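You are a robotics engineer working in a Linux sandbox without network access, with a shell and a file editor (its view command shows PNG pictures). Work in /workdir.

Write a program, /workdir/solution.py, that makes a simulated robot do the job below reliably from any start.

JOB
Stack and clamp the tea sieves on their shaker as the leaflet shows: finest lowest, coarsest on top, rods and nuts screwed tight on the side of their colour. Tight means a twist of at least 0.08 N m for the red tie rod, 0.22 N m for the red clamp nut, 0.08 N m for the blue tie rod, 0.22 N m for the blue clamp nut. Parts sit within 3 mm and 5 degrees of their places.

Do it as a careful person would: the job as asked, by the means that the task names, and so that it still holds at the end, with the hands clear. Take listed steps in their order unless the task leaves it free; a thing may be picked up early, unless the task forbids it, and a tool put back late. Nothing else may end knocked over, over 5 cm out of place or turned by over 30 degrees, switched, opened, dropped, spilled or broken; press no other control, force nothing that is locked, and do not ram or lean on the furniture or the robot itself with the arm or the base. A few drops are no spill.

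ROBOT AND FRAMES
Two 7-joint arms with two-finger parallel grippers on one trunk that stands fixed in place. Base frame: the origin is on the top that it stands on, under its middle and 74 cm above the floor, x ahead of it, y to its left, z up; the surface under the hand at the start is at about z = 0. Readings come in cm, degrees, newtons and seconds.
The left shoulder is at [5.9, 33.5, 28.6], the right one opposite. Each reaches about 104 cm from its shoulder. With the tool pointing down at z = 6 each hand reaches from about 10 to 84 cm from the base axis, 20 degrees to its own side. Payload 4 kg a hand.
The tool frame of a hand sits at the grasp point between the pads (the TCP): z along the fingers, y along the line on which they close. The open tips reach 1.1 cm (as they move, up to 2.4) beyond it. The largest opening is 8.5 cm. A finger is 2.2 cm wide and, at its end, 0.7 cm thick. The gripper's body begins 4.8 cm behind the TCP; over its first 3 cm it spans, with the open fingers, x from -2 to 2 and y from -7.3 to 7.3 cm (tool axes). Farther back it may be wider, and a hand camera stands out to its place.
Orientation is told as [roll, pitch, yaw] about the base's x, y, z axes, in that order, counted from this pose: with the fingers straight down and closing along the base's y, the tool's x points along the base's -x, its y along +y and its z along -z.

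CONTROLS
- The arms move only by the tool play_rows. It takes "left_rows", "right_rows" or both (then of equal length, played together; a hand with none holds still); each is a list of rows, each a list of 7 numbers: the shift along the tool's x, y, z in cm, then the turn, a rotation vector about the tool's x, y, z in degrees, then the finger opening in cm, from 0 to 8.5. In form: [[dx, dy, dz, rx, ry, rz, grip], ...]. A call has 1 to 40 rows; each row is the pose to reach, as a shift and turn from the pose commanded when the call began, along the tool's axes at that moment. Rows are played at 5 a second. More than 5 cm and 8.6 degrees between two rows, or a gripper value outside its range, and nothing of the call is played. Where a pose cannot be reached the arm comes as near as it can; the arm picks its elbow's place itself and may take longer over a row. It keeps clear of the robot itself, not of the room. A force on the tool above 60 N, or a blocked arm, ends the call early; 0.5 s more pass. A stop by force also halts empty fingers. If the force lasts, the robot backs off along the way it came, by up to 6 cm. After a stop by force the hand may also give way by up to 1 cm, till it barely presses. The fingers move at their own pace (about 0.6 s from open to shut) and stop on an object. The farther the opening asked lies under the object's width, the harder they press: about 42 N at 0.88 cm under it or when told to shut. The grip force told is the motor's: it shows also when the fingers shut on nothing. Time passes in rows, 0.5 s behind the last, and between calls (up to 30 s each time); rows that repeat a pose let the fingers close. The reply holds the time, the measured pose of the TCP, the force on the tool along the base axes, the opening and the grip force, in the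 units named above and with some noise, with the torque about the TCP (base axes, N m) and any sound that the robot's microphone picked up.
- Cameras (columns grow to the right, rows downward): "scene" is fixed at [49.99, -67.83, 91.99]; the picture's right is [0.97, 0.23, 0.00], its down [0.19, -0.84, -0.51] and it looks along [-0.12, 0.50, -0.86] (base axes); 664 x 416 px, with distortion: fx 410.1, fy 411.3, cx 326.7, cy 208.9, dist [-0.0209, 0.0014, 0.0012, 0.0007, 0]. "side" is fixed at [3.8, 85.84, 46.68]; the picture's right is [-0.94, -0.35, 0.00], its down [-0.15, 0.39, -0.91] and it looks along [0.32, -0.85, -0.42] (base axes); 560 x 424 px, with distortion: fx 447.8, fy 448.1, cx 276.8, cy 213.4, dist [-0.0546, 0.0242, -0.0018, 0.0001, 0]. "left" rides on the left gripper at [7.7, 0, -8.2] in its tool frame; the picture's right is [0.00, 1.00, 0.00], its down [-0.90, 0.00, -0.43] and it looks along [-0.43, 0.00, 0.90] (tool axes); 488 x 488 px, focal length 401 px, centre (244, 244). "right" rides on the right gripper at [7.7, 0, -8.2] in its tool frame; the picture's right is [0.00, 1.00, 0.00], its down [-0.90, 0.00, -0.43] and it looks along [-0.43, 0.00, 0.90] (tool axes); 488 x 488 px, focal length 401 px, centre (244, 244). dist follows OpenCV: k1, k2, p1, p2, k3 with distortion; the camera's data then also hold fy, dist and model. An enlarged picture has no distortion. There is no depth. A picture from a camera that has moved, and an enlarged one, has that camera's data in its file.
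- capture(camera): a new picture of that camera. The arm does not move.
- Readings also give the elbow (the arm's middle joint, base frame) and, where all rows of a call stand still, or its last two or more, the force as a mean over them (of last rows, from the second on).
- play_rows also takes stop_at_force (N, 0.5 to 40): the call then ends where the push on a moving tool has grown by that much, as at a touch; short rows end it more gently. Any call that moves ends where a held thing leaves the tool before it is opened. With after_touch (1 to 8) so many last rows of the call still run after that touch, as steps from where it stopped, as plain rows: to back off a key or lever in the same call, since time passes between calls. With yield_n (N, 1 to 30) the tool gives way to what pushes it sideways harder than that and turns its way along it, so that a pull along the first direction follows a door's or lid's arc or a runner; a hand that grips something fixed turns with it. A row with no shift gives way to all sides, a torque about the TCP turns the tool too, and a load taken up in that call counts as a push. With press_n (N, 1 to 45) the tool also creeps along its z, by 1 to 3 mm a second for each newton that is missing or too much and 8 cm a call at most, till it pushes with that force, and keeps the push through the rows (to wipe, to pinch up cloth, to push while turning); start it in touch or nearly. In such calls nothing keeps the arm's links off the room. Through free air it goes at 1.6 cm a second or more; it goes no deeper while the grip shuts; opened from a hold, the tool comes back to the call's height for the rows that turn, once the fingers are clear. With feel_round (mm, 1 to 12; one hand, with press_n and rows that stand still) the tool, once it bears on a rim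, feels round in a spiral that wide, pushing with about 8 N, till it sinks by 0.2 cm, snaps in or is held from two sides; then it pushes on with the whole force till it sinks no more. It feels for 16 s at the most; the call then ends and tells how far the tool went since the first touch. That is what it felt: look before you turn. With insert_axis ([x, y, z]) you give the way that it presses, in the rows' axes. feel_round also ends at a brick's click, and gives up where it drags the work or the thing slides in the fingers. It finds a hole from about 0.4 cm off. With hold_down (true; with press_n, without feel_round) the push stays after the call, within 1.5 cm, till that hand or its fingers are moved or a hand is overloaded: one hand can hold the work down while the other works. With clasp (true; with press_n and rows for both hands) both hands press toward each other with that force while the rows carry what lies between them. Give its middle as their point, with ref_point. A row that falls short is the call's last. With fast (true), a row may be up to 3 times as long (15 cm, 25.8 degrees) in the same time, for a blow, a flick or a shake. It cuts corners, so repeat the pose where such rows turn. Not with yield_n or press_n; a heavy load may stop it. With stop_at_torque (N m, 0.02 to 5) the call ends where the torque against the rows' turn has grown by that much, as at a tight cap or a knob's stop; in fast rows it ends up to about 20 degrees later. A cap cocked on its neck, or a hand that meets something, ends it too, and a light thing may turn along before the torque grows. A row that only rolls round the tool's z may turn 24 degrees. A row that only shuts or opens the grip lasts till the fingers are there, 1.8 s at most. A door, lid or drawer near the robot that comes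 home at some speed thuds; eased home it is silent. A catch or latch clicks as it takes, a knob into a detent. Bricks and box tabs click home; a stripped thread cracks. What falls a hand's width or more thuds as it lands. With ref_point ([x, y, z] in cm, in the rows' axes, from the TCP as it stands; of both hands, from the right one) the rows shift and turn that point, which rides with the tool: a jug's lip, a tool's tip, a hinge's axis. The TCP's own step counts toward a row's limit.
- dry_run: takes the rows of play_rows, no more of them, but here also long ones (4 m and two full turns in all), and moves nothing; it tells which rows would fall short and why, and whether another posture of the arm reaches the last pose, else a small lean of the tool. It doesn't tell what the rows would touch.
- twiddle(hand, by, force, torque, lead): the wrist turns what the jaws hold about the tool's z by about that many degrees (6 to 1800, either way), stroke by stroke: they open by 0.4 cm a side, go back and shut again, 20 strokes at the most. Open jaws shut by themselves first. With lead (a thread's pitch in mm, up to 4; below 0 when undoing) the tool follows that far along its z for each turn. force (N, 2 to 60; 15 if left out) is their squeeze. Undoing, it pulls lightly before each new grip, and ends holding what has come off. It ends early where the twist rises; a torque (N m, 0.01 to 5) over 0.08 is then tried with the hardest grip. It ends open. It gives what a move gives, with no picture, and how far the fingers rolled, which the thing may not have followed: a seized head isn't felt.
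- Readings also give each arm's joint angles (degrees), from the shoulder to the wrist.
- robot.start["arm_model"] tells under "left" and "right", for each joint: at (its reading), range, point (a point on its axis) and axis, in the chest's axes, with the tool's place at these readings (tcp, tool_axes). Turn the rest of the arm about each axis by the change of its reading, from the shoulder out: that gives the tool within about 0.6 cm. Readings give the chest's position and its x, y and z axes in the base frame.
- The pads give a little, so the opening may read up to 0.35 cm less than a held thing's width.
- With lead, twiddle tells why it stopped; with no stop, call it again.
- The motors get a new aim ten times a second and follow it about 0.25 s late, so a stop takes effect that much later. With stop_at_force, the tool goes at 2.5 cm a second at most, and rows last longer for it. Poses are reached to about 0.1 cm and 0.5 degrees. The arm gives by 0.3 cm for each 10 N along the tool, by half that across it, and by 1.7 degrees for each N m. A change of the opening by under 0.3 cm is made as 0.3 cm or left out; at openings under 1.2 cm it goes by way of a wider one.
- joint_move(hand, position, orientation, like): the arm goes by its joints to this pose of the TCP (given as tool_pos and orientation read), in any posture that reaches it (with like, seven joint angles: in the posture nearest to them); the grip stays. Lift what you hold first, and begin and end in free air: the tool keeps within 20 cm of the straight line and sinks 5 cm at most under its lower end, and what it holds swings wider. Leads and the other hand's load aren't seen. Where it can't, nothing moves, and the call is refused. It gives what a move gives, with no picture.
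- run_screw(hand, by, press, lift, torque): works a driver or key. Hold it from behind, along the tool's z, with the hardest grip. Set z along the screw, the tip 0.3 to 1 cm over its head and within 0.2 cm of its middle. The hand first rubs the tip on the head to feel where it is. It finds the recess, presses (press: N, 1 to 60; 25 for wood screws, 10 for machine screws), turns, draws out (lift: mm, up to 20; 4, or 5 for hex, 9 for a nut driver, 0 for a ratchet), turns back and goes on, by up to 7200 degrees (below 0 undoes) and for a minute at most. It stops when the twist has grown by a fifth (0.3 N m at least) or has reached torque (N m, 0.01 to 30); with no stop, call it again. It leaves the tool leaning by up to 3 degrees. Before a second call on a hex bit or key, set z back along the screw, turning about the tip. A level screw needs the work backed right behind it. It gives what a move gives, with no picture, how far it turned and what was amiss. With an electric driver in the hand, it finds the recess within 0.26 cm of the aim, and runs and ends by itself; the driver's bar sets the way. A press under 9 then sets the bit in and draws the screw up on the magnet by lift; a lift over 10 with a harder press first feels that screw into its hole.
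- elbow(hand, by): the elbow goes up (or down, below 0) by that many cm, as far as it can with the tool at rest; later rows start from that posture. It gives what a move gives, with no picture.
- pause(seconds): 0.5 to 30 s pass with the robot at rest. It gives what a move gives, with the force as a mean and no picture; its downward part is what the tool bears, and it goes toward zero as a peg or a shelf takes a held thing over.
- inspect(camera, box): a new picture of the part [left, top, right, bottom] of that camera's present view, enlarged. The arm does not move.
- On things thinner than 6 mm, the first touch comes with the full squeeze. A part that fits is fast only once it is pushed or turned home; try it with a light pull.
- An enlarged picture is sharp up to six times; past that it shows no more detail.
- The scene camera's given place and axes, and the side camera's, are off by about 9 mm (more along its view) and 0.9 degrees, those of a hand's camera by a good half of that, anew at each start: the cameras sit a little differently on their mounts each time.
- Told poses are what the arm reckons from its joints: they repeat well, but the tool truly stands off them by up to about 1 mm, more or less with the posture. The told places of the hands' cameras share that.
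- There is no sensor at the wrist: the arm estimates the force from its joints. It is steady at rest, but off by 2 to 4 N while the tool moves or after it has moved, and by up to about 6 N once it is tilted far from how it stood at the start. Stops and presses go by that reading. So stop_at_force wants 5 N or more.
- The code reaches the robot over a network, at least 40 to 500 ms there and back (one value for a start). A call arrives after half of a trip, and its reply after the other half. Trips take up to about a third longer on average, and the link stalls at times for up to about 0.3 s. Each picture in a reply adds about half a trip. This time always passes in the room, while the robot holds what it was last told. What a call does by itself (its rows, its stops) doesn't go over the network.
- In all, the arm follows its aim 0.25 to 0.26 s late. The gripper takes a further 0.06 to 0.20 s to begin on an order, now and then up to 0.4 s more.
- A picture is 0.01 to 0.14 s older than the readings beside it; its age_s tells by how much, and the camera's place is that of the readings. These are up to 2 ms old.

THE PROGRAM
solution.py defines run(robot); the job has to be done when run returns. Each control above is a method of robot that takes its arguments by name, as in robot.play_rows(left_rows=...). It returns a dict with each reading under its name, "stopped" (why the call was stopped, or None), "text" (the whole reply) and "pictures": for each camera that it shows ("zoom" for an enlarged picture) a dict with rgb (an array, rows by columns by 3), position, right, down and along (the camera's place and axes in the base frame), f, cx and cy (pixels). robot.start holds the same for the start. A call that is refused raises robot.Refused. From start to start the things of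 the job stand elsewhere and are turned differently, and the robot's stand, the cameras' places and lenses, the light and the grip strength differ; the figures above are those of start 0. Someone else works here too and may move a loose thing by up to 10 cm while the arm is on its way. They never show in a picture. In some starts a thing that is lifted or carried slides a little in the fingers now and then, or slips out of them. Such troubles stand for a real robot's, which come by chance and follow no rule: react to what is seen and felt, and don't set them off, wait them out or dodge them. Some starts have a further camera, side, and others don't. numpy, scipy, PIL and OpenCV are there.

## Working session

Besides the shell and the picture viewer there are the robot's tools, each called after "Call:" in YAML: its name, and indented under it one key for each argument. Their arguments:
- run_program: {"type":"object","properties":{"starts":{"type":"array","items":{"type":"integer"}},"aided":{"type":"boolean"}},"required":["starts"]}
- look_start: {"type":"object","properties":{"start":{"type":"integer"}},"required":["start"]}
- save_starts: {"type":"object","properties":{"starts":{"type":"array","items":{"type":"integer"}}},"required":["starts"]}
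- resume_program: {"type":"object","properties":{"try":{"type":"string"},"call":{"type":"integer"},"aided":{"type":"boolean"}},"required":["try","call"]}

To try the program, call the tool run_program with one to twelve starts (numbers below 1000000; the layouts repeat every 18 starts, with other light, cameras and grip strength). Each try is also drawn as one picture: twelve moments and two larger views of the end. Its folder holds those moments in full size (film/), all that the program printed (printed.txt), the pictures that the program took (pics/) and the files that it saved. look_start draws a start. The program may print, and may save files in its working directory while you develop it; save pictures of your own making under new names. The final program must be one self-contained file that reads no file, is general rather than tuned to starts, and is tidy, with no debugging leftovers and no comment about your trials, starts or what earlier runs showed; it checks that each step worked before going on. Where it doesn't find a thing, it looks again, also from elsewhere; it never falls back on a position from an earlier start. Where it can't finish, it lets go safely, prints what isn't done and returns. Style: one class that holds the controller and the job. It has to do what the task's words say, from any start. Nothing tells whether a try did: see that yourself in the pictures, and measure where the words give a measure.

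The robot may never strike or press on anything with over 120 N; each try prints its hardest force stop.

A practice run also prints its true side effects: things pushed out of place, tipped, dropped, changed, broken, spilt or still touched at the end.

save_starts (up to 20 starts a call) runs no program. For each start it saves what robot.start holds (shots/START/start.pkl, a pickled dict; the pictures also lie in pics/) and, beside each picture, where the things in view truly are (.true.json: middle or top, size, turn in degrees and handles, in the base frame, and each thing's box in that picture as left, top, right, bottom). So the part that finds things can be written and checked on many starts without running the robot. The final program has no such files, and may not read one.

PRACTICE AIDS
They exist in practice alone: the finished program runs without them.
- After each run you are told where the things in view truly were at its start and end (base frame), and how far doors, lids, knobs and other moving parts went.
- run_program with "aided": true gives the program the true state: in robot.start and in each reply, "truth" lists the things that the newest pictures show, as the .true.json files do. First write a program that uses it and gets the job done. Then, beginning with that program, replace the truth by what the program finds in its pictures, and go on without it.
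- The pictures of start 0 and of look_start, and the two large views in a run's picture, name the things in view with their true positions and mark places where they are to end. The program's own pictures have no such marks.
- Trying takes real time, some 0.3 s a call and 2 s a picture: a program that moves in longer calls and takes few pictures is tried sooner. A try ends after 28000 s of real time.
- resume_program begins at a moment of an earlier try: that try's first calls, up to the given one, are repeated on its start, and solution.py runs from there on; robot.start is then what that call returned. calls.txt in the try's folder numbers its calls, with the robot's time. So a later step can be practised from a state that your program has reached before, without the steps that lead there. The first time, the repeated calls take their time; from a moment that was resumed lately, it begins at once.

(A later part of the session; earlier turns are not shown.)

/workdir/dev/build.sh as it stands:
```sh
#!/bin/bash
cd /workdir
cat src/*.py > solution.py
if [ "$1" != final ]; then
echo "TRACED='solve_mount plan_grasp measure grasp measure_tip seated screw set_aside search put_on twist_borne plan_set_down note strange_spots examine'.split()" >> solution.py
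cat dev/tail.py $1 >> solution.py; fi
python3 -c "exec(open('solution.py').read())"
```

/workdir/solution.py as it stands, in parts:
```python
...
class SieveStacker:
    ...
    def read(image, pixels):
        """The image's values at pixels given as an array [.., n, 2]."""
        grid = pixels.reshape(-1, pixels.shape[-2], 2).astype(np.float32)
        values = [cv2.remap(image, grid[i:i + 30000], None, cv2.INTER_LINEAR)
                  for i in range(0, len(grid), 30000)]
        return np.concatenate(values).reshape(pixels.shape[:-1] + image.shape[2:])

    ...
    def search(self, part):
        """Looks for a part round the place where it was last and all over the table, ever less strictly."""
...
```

```bash
cd /workdir && cat src/70_look.py src/75_search.py
```

```text
    # ------------------------------------------------------------------ looking

    def look(self, hand, point=None, half=None):
        """A picture from a hand at rest: the whole view, or so many cm round a point, enlarged."""
        self.call("pause", seconds=0.5)
        pos, rot = self.pose(hand)
        if point is None:
            picture = self.call("capture", camera=hand)["pictures"][hand]
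        else:
            whole = self.make_view(hand, self.robot.start["pictures"][hand], 0.0)
            whole.tool_pos, whole.tool_rot = pos, rot
            self.mounted(whole, self.mount[hand])
            side = len(whole.rgb)
            depth = max((point - whole.eye) @ whole.axes[:, 2], 1.0)
            reach = int(np.clip(whole.lens[0, 0] * half / depth, side / 11, side / 2))
            middle = np.clip(self.project(whole, point), reach, side - reach).astype(int)
            box = np.r_[middle - reach, middle + reach].tolist()
            picture = self.call("inspect", camera=hand, box=box)["pictures"]["zoom"]
        view = self.make_view(hand, picture, self.gap(hand))
        self.bias[hand] = self.bias[hand] + view.tool_pos - pos
        return view

    def look_at(self, hand, kind, pose, margin):
        """A picture that a part at this pose fills, but for a margin."""
        if kind in LONG:
            return self.look(hand)
        return self.look(hand, self.middle(kind, pose), 1.1 * KINDS[kind].radius + margin)

    def lookouts(self):
        """Takes the hands from one vantage point to the next, each time to somewhat different ones."""
        turn, farther = ((0, 0), (-12, 10), (-24, -5))[self.surveys % 3]
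        self.surveys += 1
        for hand in sorted(HANDS, key=self.parked.get):
            self.grip[hand] = WIDE_OPEN
            for radius, azimuth, roll, lean in LOOKOUTS:
                self.travel(hand, *self.from_polar(hand, radius + farther, (azimuth + turn) * OUTWARD[hand],
                                                   45.5, roll * OUTWARD[hand], 0, lean, 0))
                yield hand

    def lookouts_over(self, place):
        """Takes a hand over a place and turns its camera to one side after another."""
        hand = min(HANDS, key=lambda hand: abs(self.apart(place, self.shoulder[hand]) - 40))
        radius = np.clip(self.apart(place, self.shoulder[hand]), 22, 55)
        self.grip[hand] = WIDE_OPEN
        for roll in (0, 110, -110):
            self.travel(hand, *self.from_polar(hand, radius, self.azimuth(hand, place), 35, roll, 0, 0, 0))
            yield hand

    def calibrate(self, hand, middle, angle):
        """Measures how a camera sits on its hand, and the shaker, from views of the colour marks."""
        azimuth = self.azimuth(hand, middle)
        views = []
        for spread in (110, 70, 130):
            for roll, height, along in ((-1, 30, 4), (-1, 17, 0), (0, 17, 0), (1, 17, 0), (1, 30, -4),
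                                        (0, 30, 0)):
                for tilt in range(0, 45, 3):
                    lean = self.turn(tilt * self.toward(azimuth - 90))
                    pos = middle + lean @ ((height - PLATE_Z) * UP + along * self.toward(angle))
                    rot = lean @ self.frame(azimuth + roll * spread)
                    if self.stretch(hand, pos, rot) < 68:
                        break
                self.travel(hand, pos, rot)
                views.append(self.look(hand))
            solved = self.solve_mount(views, middle, angle, self.mount[hand])
            if solved.marks > 7 and solved.spread < 0.04:
                self.mount[hand], self.plate[hand] = solved.mount, (solved.middle, solved.angle)
                return
        raise RuntimeError(f"the {hand} camera cannot make out the shaker's colour marks")

    def measure(self, view, kind, pose, ground, span):
        """The pose of a part near a given one: resting squarely on the ground at that height, or leaning."""
        spin = 4 if kind == "bar" or self.tilt(pose.rot) > 20 else 0.01
        free = self.fit(view, kind, [(pose.pos, pose.rot)], span, (3, 3, 1, 8, 8, spin))
        if free.share < 0.55 and kind not in LONG:
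            rough = self.fit_roughly(view, kind, self.postures(kind, self.middle(kind, pose)), span + 0.6)
            other = self.refine(view, kind, rough.pos, rough.rot, (3, 3, 1, 8, 8, 8))
            free = max(free, other, key=lambda found: found.share)
        tilt = self.tilt(free.rot) + 1e-9
        settling = self.lean_of(free.rot[:, 2]) * (90 * round(tilt / 90) / tilt - 1)
        square = Bag(rot=self.turn(settling) @ free.rot)
        square.pos = self.middle(kind, free) - KINDS[kind].height / 2 * square.rot[:, 2]
        square.pos[2] += ground - self.underside(kind, square)
        square = self.fit(view, kind, [(square.pos, square.rot)], 0.6, (3, 3, .06, .3, .3, spin))
        return square if square.share > 0.85 * free.share - 0.02 else free

    def locate(self, hand, part, span):
        """Measures a loose part closely; tells whether it is still there."""
        seen = part.seen
        view = self.look_at(hand, part.kind, seen, span + 0.5)
        ground = self.ground_under(part, seen) + COLLAR * self.on_peg(part)
        found = self.measure(view, part.kind, seen, ground, span)
        if found.share < 0.4 or (part.astray and self.merit(view, part, found) < 0.5 - 0.08 * part.searches):
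            return False
        seen.pos, seen.rot = found.pos, found.rot
        return True

    def measure_load(self):
        """Measures how the load sits in the fingers; it can slide along the pads and turn on them."""
        part, upright = self.load, self.frame(0.0)
        view = self.look_at(part.hand, part.kind, self.load_pose(), 0.9)
        view.tool_pos, view.tool_rot = np.zeros(3), upright
        self.mounted(view, self.mount[part.hand])
        pos, rot = upright @ part.held.pos, upright @ part.held.rot
        spin = 1 if part.kind == "bar" else 0.01
        found = self.fit(view, part.kind, [(pos, rot)], 0.3, (.5, .3, .2, 1, 3, spin))
        if found.share < (0.9 * part.held.share if part.held.share > 0.6 else 0.7):
            waist, slack = pos + part.size.waist * rot[:, 2], (2, .3, 2, 1, 10, spin)
            swings = [self.turn((0, pitch, 0)) for pitch in range(-60, 61, 2 if part.kind in LONG else 5)]
            rough = self.fit_roughly(view, part.kind, [(waist + swing @ (pos - waist), swing @ rot)
                                                       for swing in swings], 1.4, slack)
            slid = self.fit(view, part.kind, [(rough.pos, rough.rot)], 0.3, slack)
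            found = slid if slid.share > found.share + 0.02 else found
        if found.share > 0.25:
            part.held = Bag(pos=found.pos @ upright, rot=upright.T @ found.rot, share=found.share)
        return found.share > 0.25

    def load_pose(self):
        pos, rot = self.pose(self.load.hand)
        return Bag(pos=pos + rot @ self.load.held.pos, rot=rot @ self.load.held.rot)

    def measure_tip(self, hand, side, pos, rot):
        """A rod's tip as seen from straight above, by a hand that is about to come down at pos."""
        tip = np.r_[self.axis(hand, side)[:2], TIP_Z]
        over = np.r_[(tip - rot @ EYE)[:2], pos[2]]
        if not self.reaches(hand, over, rot):
            return tip
        self.travel(hand, over, rot)
        found = self.fit(self.look(hand, tip, 1.2), "tip", [(tip, LEVEL)], 0.3, (1, 1, .1, .01, .01, .01))
        return found.pos if found.share > 0.4 and self.apart(found.pos, tip) < 0.35 else tip

    # ------------------------------------------------------------------ searching

    def painted(self, view, colour):
        """Which pixels of a view may belong to a part of this colour."""
        rgb = cv2.GaussianBlur(view.rgb, (0, 0), 1.0)
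        tint, shine = self.tint(rgb), rgb.mean(-1)
        if colour in HUES:
            mask = self.coloured(tint, colour) > 0.4
        elif colour == "black":
            mask = (abs(tint) < 0.25) & (shine < np.median(shine))
        else:
            mask = abs(tint) < 0.5
        return mask & (self.bare_table(view) == 0)

    def silhouette(self, view, blocks, margin):
        """Which pixels of a view these blocks cover, each widened by a margin."""
        mask, round_it = np.zeros(view.rgb.shape[:2], np.uint8), self.toward(np.arange(10.0, 360.0, 20.0))
        for x, y, angle, long, wide, radius, top in blocks:
            rim = np.sign(round_it) * (long, wide, 0) + (radius + margin) * round_it
            rim = rim @ self.turn(angle * UP).T + (x, y, 0)
            corners = np.concatenate([rim + height * UP for height in np.linspace(0, top + margin, 6)])
            corners = corners[(corners - view.eye) @ view.axes[:, 2] > 2]
            if len(corners):
                cv2.fillConvexPoly(mask, cv2.convexHull(np.int32(self.project(view, corners))), 1)
        return mask > 0

    def strange_spots(self, view, part):
        """The places at which a view shows a part's colour although nothing is known to be there."""
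        known = [block for block in self.obstacles(part) if part.colour == "steel" or block.radius]
        known += [Block(*self.axis(view.hand, side)[:2], 0, 0, 0, MARK_RADIUS, PLATE_Z) for side in (1, -1)]
        mask = self.painted(view, part.colour) & ~self.silhouette(view, known, 0.6)
        pixels = np.argwhere(mask)[:, ::-1]
        places = self.cast(view, pixels, 1.2)
        for block in self.grounds()[1:]:
            higher = self.cast(view, pixels, block.top + 1.2)
            places = np.where(self.beside(higher, [block]) < 0, higher, places)
        kept = self.in_sight(view, places) & (self.room(places) > -2) & (self.apart(places, view.eye) < 55)
        mask[mask] = kept
        labels = ndimage.label(ndimage.binary_dilation(mask, iterations=2))[0][mask]
        spots = []
        for label in np.unique(labels):
            blob = places[kept][labels == label]
            middle = (blob.min(0) + blob.max(0)) / 2
            area = len(blob) * (np.linalg.norm(middle - view.eye) / view.lens[0, 0]) ** 2
            if (8 if part.colour == "steel" else 1) < area < 12 * KINDS[part.kind].radius ** 2 + 60:
                spots.append(middle)
        return sorted(spots, key=lambda spot: self.apart(spot, view.tool_pos))[:6]

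    def postures(self, kind, place):
        """Poses spread over all the ways in which a part may lie with its middle at a place.

        A rod has one of its two coloured pieces there instead.
        """
        if kind == "rod":
            rots = [self.turn(tilt * self.toward(angle))
                    for tilt in range(60, 115, 10) for angle in range(0, 360, 5)]
            return [(place - height * rot[:, 2], rot) for rot in rots for height in (1.5, 12.0)]
        if kind == "bar":
            rots = [self.turn(angle * UP) @ self.turn((0, tilt, 0))
                    for angle in range(0, 180, 8) for tilt in (0, -18, 18)]
        else:
            rots = [self.turn(tilt * self.toward(angle))
                    for tilt in np.arange(0, 91 if kind in TWO_FACED else 181, 22.5)
                    for angle in np.linspace(0, 360, 1 + int(15 * np.sin(np.radians(tilt))), endpoint=False)]
        return [(place - KINDS[kind].height / 2 * rot[:, 2], rot) for rot in rots]

    def hunches(self, view, part):
        """Places where a fallen part may lie, each with the poses that it may have there."""
        hunches = []
        for pose in filter(None, (part.seen, self.seat(view.hand, part))):
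            middle = self.middle(part.kind, pose)
            poses = [(pose.pos, pose.rot)] if part.kind == "rod" else self.postures(part.kind, middle)
            hunches.append((middle, poses))
        for spot in self.strange_spots(view, part):
            if all(np.linalg.norm(spot - place) > 1.5 for place, _ in hunches):
                hunches.append((spot, self.postures(part.kind, spot)))
        return hunches

    def merit(self, view, part, pose):
        """Near 1 if a fitted pose is truly the part: its colour fills the outline and ends there."""
        size, (usual_share, usual_paint) = KINDS[part.kind], LOOKS[part.kind]
        pixels, _ = self.draw(view, self.outline(view, part.kind, pose.pos, pose.rot), pose.pos, pose.rot)
        twins = [other.seen.pos for other in self.parts if other.placed and other.size.radius == size.radius]
        if len(pixels) < 12 or any(np.linalg.norm(pose.pos - twin) < 1 for twin in twins):
            return 0.0
        hull = cv2.convexHull(np.int32(pixels))
        outside = cv2.fillConvexPoly(np.ones(view.rgb.shape[:2], np.uint8), hull, 0)
        away = ndimage.distance_transform_edt(outside) * np.linalg.norm(pose.pos - view.eye) / view.lens[0, 0]
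        painted = self.painted(view, part.colour)
        merit = pose.share / usual_share * self.ramp(painted[away == 0].mean() / usual_paint, 0.3, 0.8)
        merit *= 1 - min(1.5 * np.average(painted, weights=(abs(away - 0.3) < 0.17) + 1e-9), 0.35)
        hover = self.underside(part.kind, pose) - self.ground_under(part, pose)
        doubts = (part.kind not in LONG and hover < -1.5,
                  part.kind not in LONG and size.radius < 2 and abs(hover) > 0.3,
                  not self.in_sight(view, self.circle(pose, size.radius, size.waist)).all())
        return merit * 0.8 ** sum(doubts)

    def examine(self, hand, part, place, guesses):
        """The pose of a fallen part in an enlarged picture, and its merit, which is less near a decoy."""
        radius = KINDS[part.kind].radius
        span = 1 + 0.5 * radius
        view = self.look(hand, place, {"rod": 17, "bar": 9}.get(part.kind, radius) + span + 0.5)
        rough = self.fit_roughly(view, part.kind, guesses, span)
        found = self.measure(view, part.kind, rough, self.ground_under(part, rough), 0.3)
        found.merit = self.merit(view, part, found)
        found.merit *= 0.85 ** sum(self.apart(found.pos, decoy) < 3 for decoy in part.decoys)
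        return found

    def track_down(self, view, part):
        """Looks closely wherever a view hints at a part that has gone astray; tells if one is of merit."""
        self.take_stock([view])
        finds = [self.examine(view.hand, part, place, guesses) for place, guesses in self.hunches(view, part)
                 if self.in_sight(view, place, border=25)]
        best = max(finds, key=lambda found: found.merit, default=Bag(merit=0.0))
        if best.merit < 0.8 - 0.1 * part.searches:
            return False
        if part.seen:
            self.forget(part.seen.pos)
        self.note(part, best)
        return True

    def search(self, part):
        """Looks for a part round the place where it was last and all over the table, ever less strictly."""
        def sighted(view):
            if part.astray:
                return self.track_down(view, part) and part.seen
            self.take_stock([view])
            return part.seen and part.seen.score > 0.5

        while part.searches < 5:
            if part.last_place is not None:
                if any(sighted(self.look(hand)) for hand in self.lookouts_over(part.last_place)):
                    return
            views = []
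            for hand in self.lookouts():
                views.append(self.look(hand))
                if part.astray and sighted(views[-1]):
                    return
            self.learn_table(views)
            part.searches += 1
            if part.seen and part.seen.score > 0.35:
                return
            part.astray = True
        raise LookupError(f"the {part.name} is nowhere to be seen")
```

```bash
cd /workdir && dev/build.sh final && wc solution.py && cat > dev/unused.py <<'EOF'
import ast, re, collections
src=open('/workdir/solution.py').read()
t=ast.parse(src)
loads=collections.Counter(n.id for n in ast.walk(t) if isinstance(n,ast.Name) and isinstance(n.ctx,ast.Load))
attrs=collections.Counter(n.attr for n in ast.walk(t) if isinstance(n,ast.Attribute) and isinstance(n.ctx,ast.Load))
for n in t.body:
    if isinstance(n,ast.Assign):
        for m in ast.walk(n):
            if isinstance(m,ast.Name) and isinstance(m.ctx,ast.Store) and not loads[m.id]: print('unused const',m.id)
    if isinstance(n,(ast.Import,ast.ImportFrom)):
        for a in n.names:
            if not loads[a.asname or a.name]: print('unused import',a.name)
    if isinstance(n,ast.ClassDef):
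        print('class',n.name,len(n.body))
        for f in n.body:
            if isinstance(f,ast.FunctionDef):
                if not attrs[f.name] and f.name!='__init__': print('unused method',f.name)
                l=set(m.id for m in ast.walk(f) if isinstance(m,ast.Name) and isinstance(m.ctx,ast.Load))
                s=set(m.id for m in ast.walk(f) if isinstance(m,ast.Name) and isinstance(m.ctx,ast.Store))|set(a.arg for a in f.args.args)
                u=s-l-{'_'}
                if u: print(f.name,'unused',u)
for n in ast.walk(t):
    if isinstance(n,ast.Attribute) and isinstance(n.ctx,ast.Store) and not attrs[n.attr]: print('unused attr',n.attr)
print([l for l in src.splitlines() if re.search(r'open\(|pickle|imwrite|truth|sleep|TODO|debug|trial|\bstart \d',l)])
print([l for l in src.splitlines() if 'print(' in l])
EOF
python3 dev/unused.py; sed -n '/finding things/,/def map_clutter/p' solution.py
```

```text
  1851  11963 100622 solution.py
class SieveStacker 149
[]
['                print("Setback:", setback)', '                print("Stopped:", trouble)', '        print("Not done: " + ", ".join(undone) if undone else "The sieves are stacked and clamped.")']
    # ------------------------------------------------------------------ finding things

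    @staticmethod
    def tint(rgb):
        """Colours as complex numbers: the angle is the hue and the length the saturation."""
        return rgb @ np.exp(2j * np.pi * np.arange(3) / 3) / (rgb.max(-1) + 12)

    def coloured(self, tint, colour, faint=0.2, full=0.35):
        """How well tints match a colour, from 0 to 1."""
        hue, spread = HUES[colour]
        stray = self.wrap(np.angle(tint, deg=True) - hue) / spread
        return self.ramp(abs(tint), faint, full) * np.exp(-0.5 * stray ** 2)

    @staticmethod
    def bare_table(view):
        """Which pixels of a view show the green table top."""
        if not hasattr(view, "table"):
            red, green, blue = cv2.split(np.log(cv2.GaussianBlur(view.rgb, (0, 0), 1.2) + 8))
            greenness = green - 0.4 * red - 0.6 * blue
            likely = (green > red + 0.1) & (green > blue) & (green < blue + 0.4)
            usual = np.median(greenness[likely]) if likely.any() else 1.0
            view.table = np.float32((greenness > 0.5 * usual) & (greenness < 1.9 * usual)
                                    & (green > red + 0.02) & (green > blue - 0.08))
        return view.table

    def flatten(self, view, ground, height):
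        """A view redrawn to scale on a level plane at a height, as far as it lies over a block."""
        middle = self.cast(view, [np.array(view.rgb.shape[1::-1]) / 2], height)[0]
        distance = np.linalg.norm(middle - view.eye)
        extent = np.hypot(ground.long, ground.wide) + ground.radius + 9
        low = np.maximum(middle[:2] - 0.85 * distance, np.array(ground[:2]) - extent)
        high = np.minimum(middle[:2] + 0.85 * distance, np.array(ground[:2]) + extent)
        if min(high - low) < 4 or view.eye[2] < height + 5 or distance > 120:
            return None
        to_rays = np.c_[LEVEL[:, :2] / PLAN_SCALE, np.r_[low, height] - view.eye]
        blur = max(0.2, 0.4 * view.lens[0, 0] / distance / PLAN_SCALE)
        rgb = cv2.warpPerspective(
            cv2.GaussianBlur(view.rgb, (0, 0), blur), view.lens @ view.axes.T @ to_rays,
            tuple(int(side) for side in (high - low) * PLAN_SCALE),
            flags=cv2.INTER_LINEAR | cv2.WARP_INVERSE_MAP)
        return Bag(rgb=rgb, low=low, edges=self.edge_field(rgb, 0.9))

    @staticmethod
    def rings(plan, radius):
        """For each pixel of a plan, how well a circle of this radius round it lies on edges."""
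        reach = int(radius * PLAN_SCALE) + 3
        y, x = np.mgrid[-reach:reach + 1, -reach:reach + 1]
        band = np.exp(-0.5 * ((np.hypot(x, y) - radius * PLAN_SCALE) / 0.7) ** 2)
        band, twice = band / band.sum(), 2 * np.arctan2(y, x)
        return (cv2.filter2D(plan.edges[..., 0], -1, band * np.cos(twice))
                + cv2.filter2D(plan.edges[..., 1], -1, band * np.sin(twice)))

    @staticmethod
    def peaks(plan, scores, least, height):
        """The places of a plan's best local maxima, given at a height."""
        scores = np.float32(scores)
        rows, columns = np.nonzero((scores == cv2.dilate(scores, np.ones((17, 17)))) & (scores > least))
        best = np.argsort(-scores[rows, columns])[:14]
        return [np.r_[plan.low + np.r_[columns[i], rows[i]] / PLAN_SCALE, height] for i in best]

    def find_shaker(self, views):
        """The shaker's middle and the direction of its red stud: a ring between two colour marks."""
        best = Bag(score=0.1, middle=None, angle=None)
        angles = np.arange(0.0, 360.0, 2.0)
        marks = STUD_REACH * self.toward(angles)[:, None] + 1.25 * self.toward(angles[::12])
        for view in views:
            plan = self.flatten(view, TABLE, PLATE_Z + 0.5)
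            scores = np.minimum(self.rings(plan, 4.3), self.rings(plan, 3.7))
            for middle in self.peaks(plan, scores, 0.25, PLATE_Z):
                tints = self.tint(self.read(view.rgb, self.project(view, middle + marks)))
                score = (self.coloured(tints, "red", 0.05, 0.3).mean(1)
                         * np.roll(self.coloured(tints, "blue", 0.05, 0.3).mean(1), len(angles) // 2))
                if score.max() > best.score:
                    best = Bag(score=score.max(), middle=middle, angle=angles[score.argmax()])
        return best.middle, best.angle

    @staticmethod
    def map_cells(height):
        cells = np.moveaxis(np.indices(MAP_SHAPE), 0, -1) * CELL + MAP_CORNER
        return np.dstack([cells, np.full(MAP_SHAPE, height)])

    def table_map(self, views, height):
        """The cells of the map through which, at a height, some view sees the bare table."""
        cells = self.map_cells(height)
        green = np.max([self.read(self.bare_table(view), self.project(view, cells))
                        for view in views], axis=0) > 0.5
        return ndimage.binary_propagation(CELL * ndimage.distance_transform_edt(green) > 4, mask=green)

    def find_board(self, views):
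        """The peg board's pose: a slab of its size with the bare table round it."""
        long, wide, thick, _ = SLABS["board"]
        bare = np.float32(self.table_map(views, thick))
        cells = self.map_cells(0.0)
        patch = np.moveaxis(np.indices((65, 65)) - 32, 0, -1) * CELL
        away = self.beside(cells, [self.shaker])[..., 0] > wide - 1
        guesses = []
        for angle in range(0, 180, 3):
            edge = self.beside(patch, [Block(0, 0, angle, long, wide, 0, 0)])[..., 0]
            outside, inside = (edge > 0.2) & (edge < 1.7), (edge < 0) * np.exp(edge / 2)
            scores = cv2.filter2D(bare, -1, outside / outside.sum() - inside / inside.sum()) * away
            guesses.append((scores.max(), angle, cells.reshape(-1, 3)[scores.argmax()]))
        score, angle, pos = max(guesses)
        if score < 0.55:
            return None
        rot = self.turn(angle * UP)
        view = max(views, key=lambda view: len(self.outline(view, "board", pos, rot)[0]))
        return self.fit(view, "board", [(pos, rot)], 0.5, (.5, .5, .02, .01, .01, 3))

    def map_clutter(self, known, least):
```

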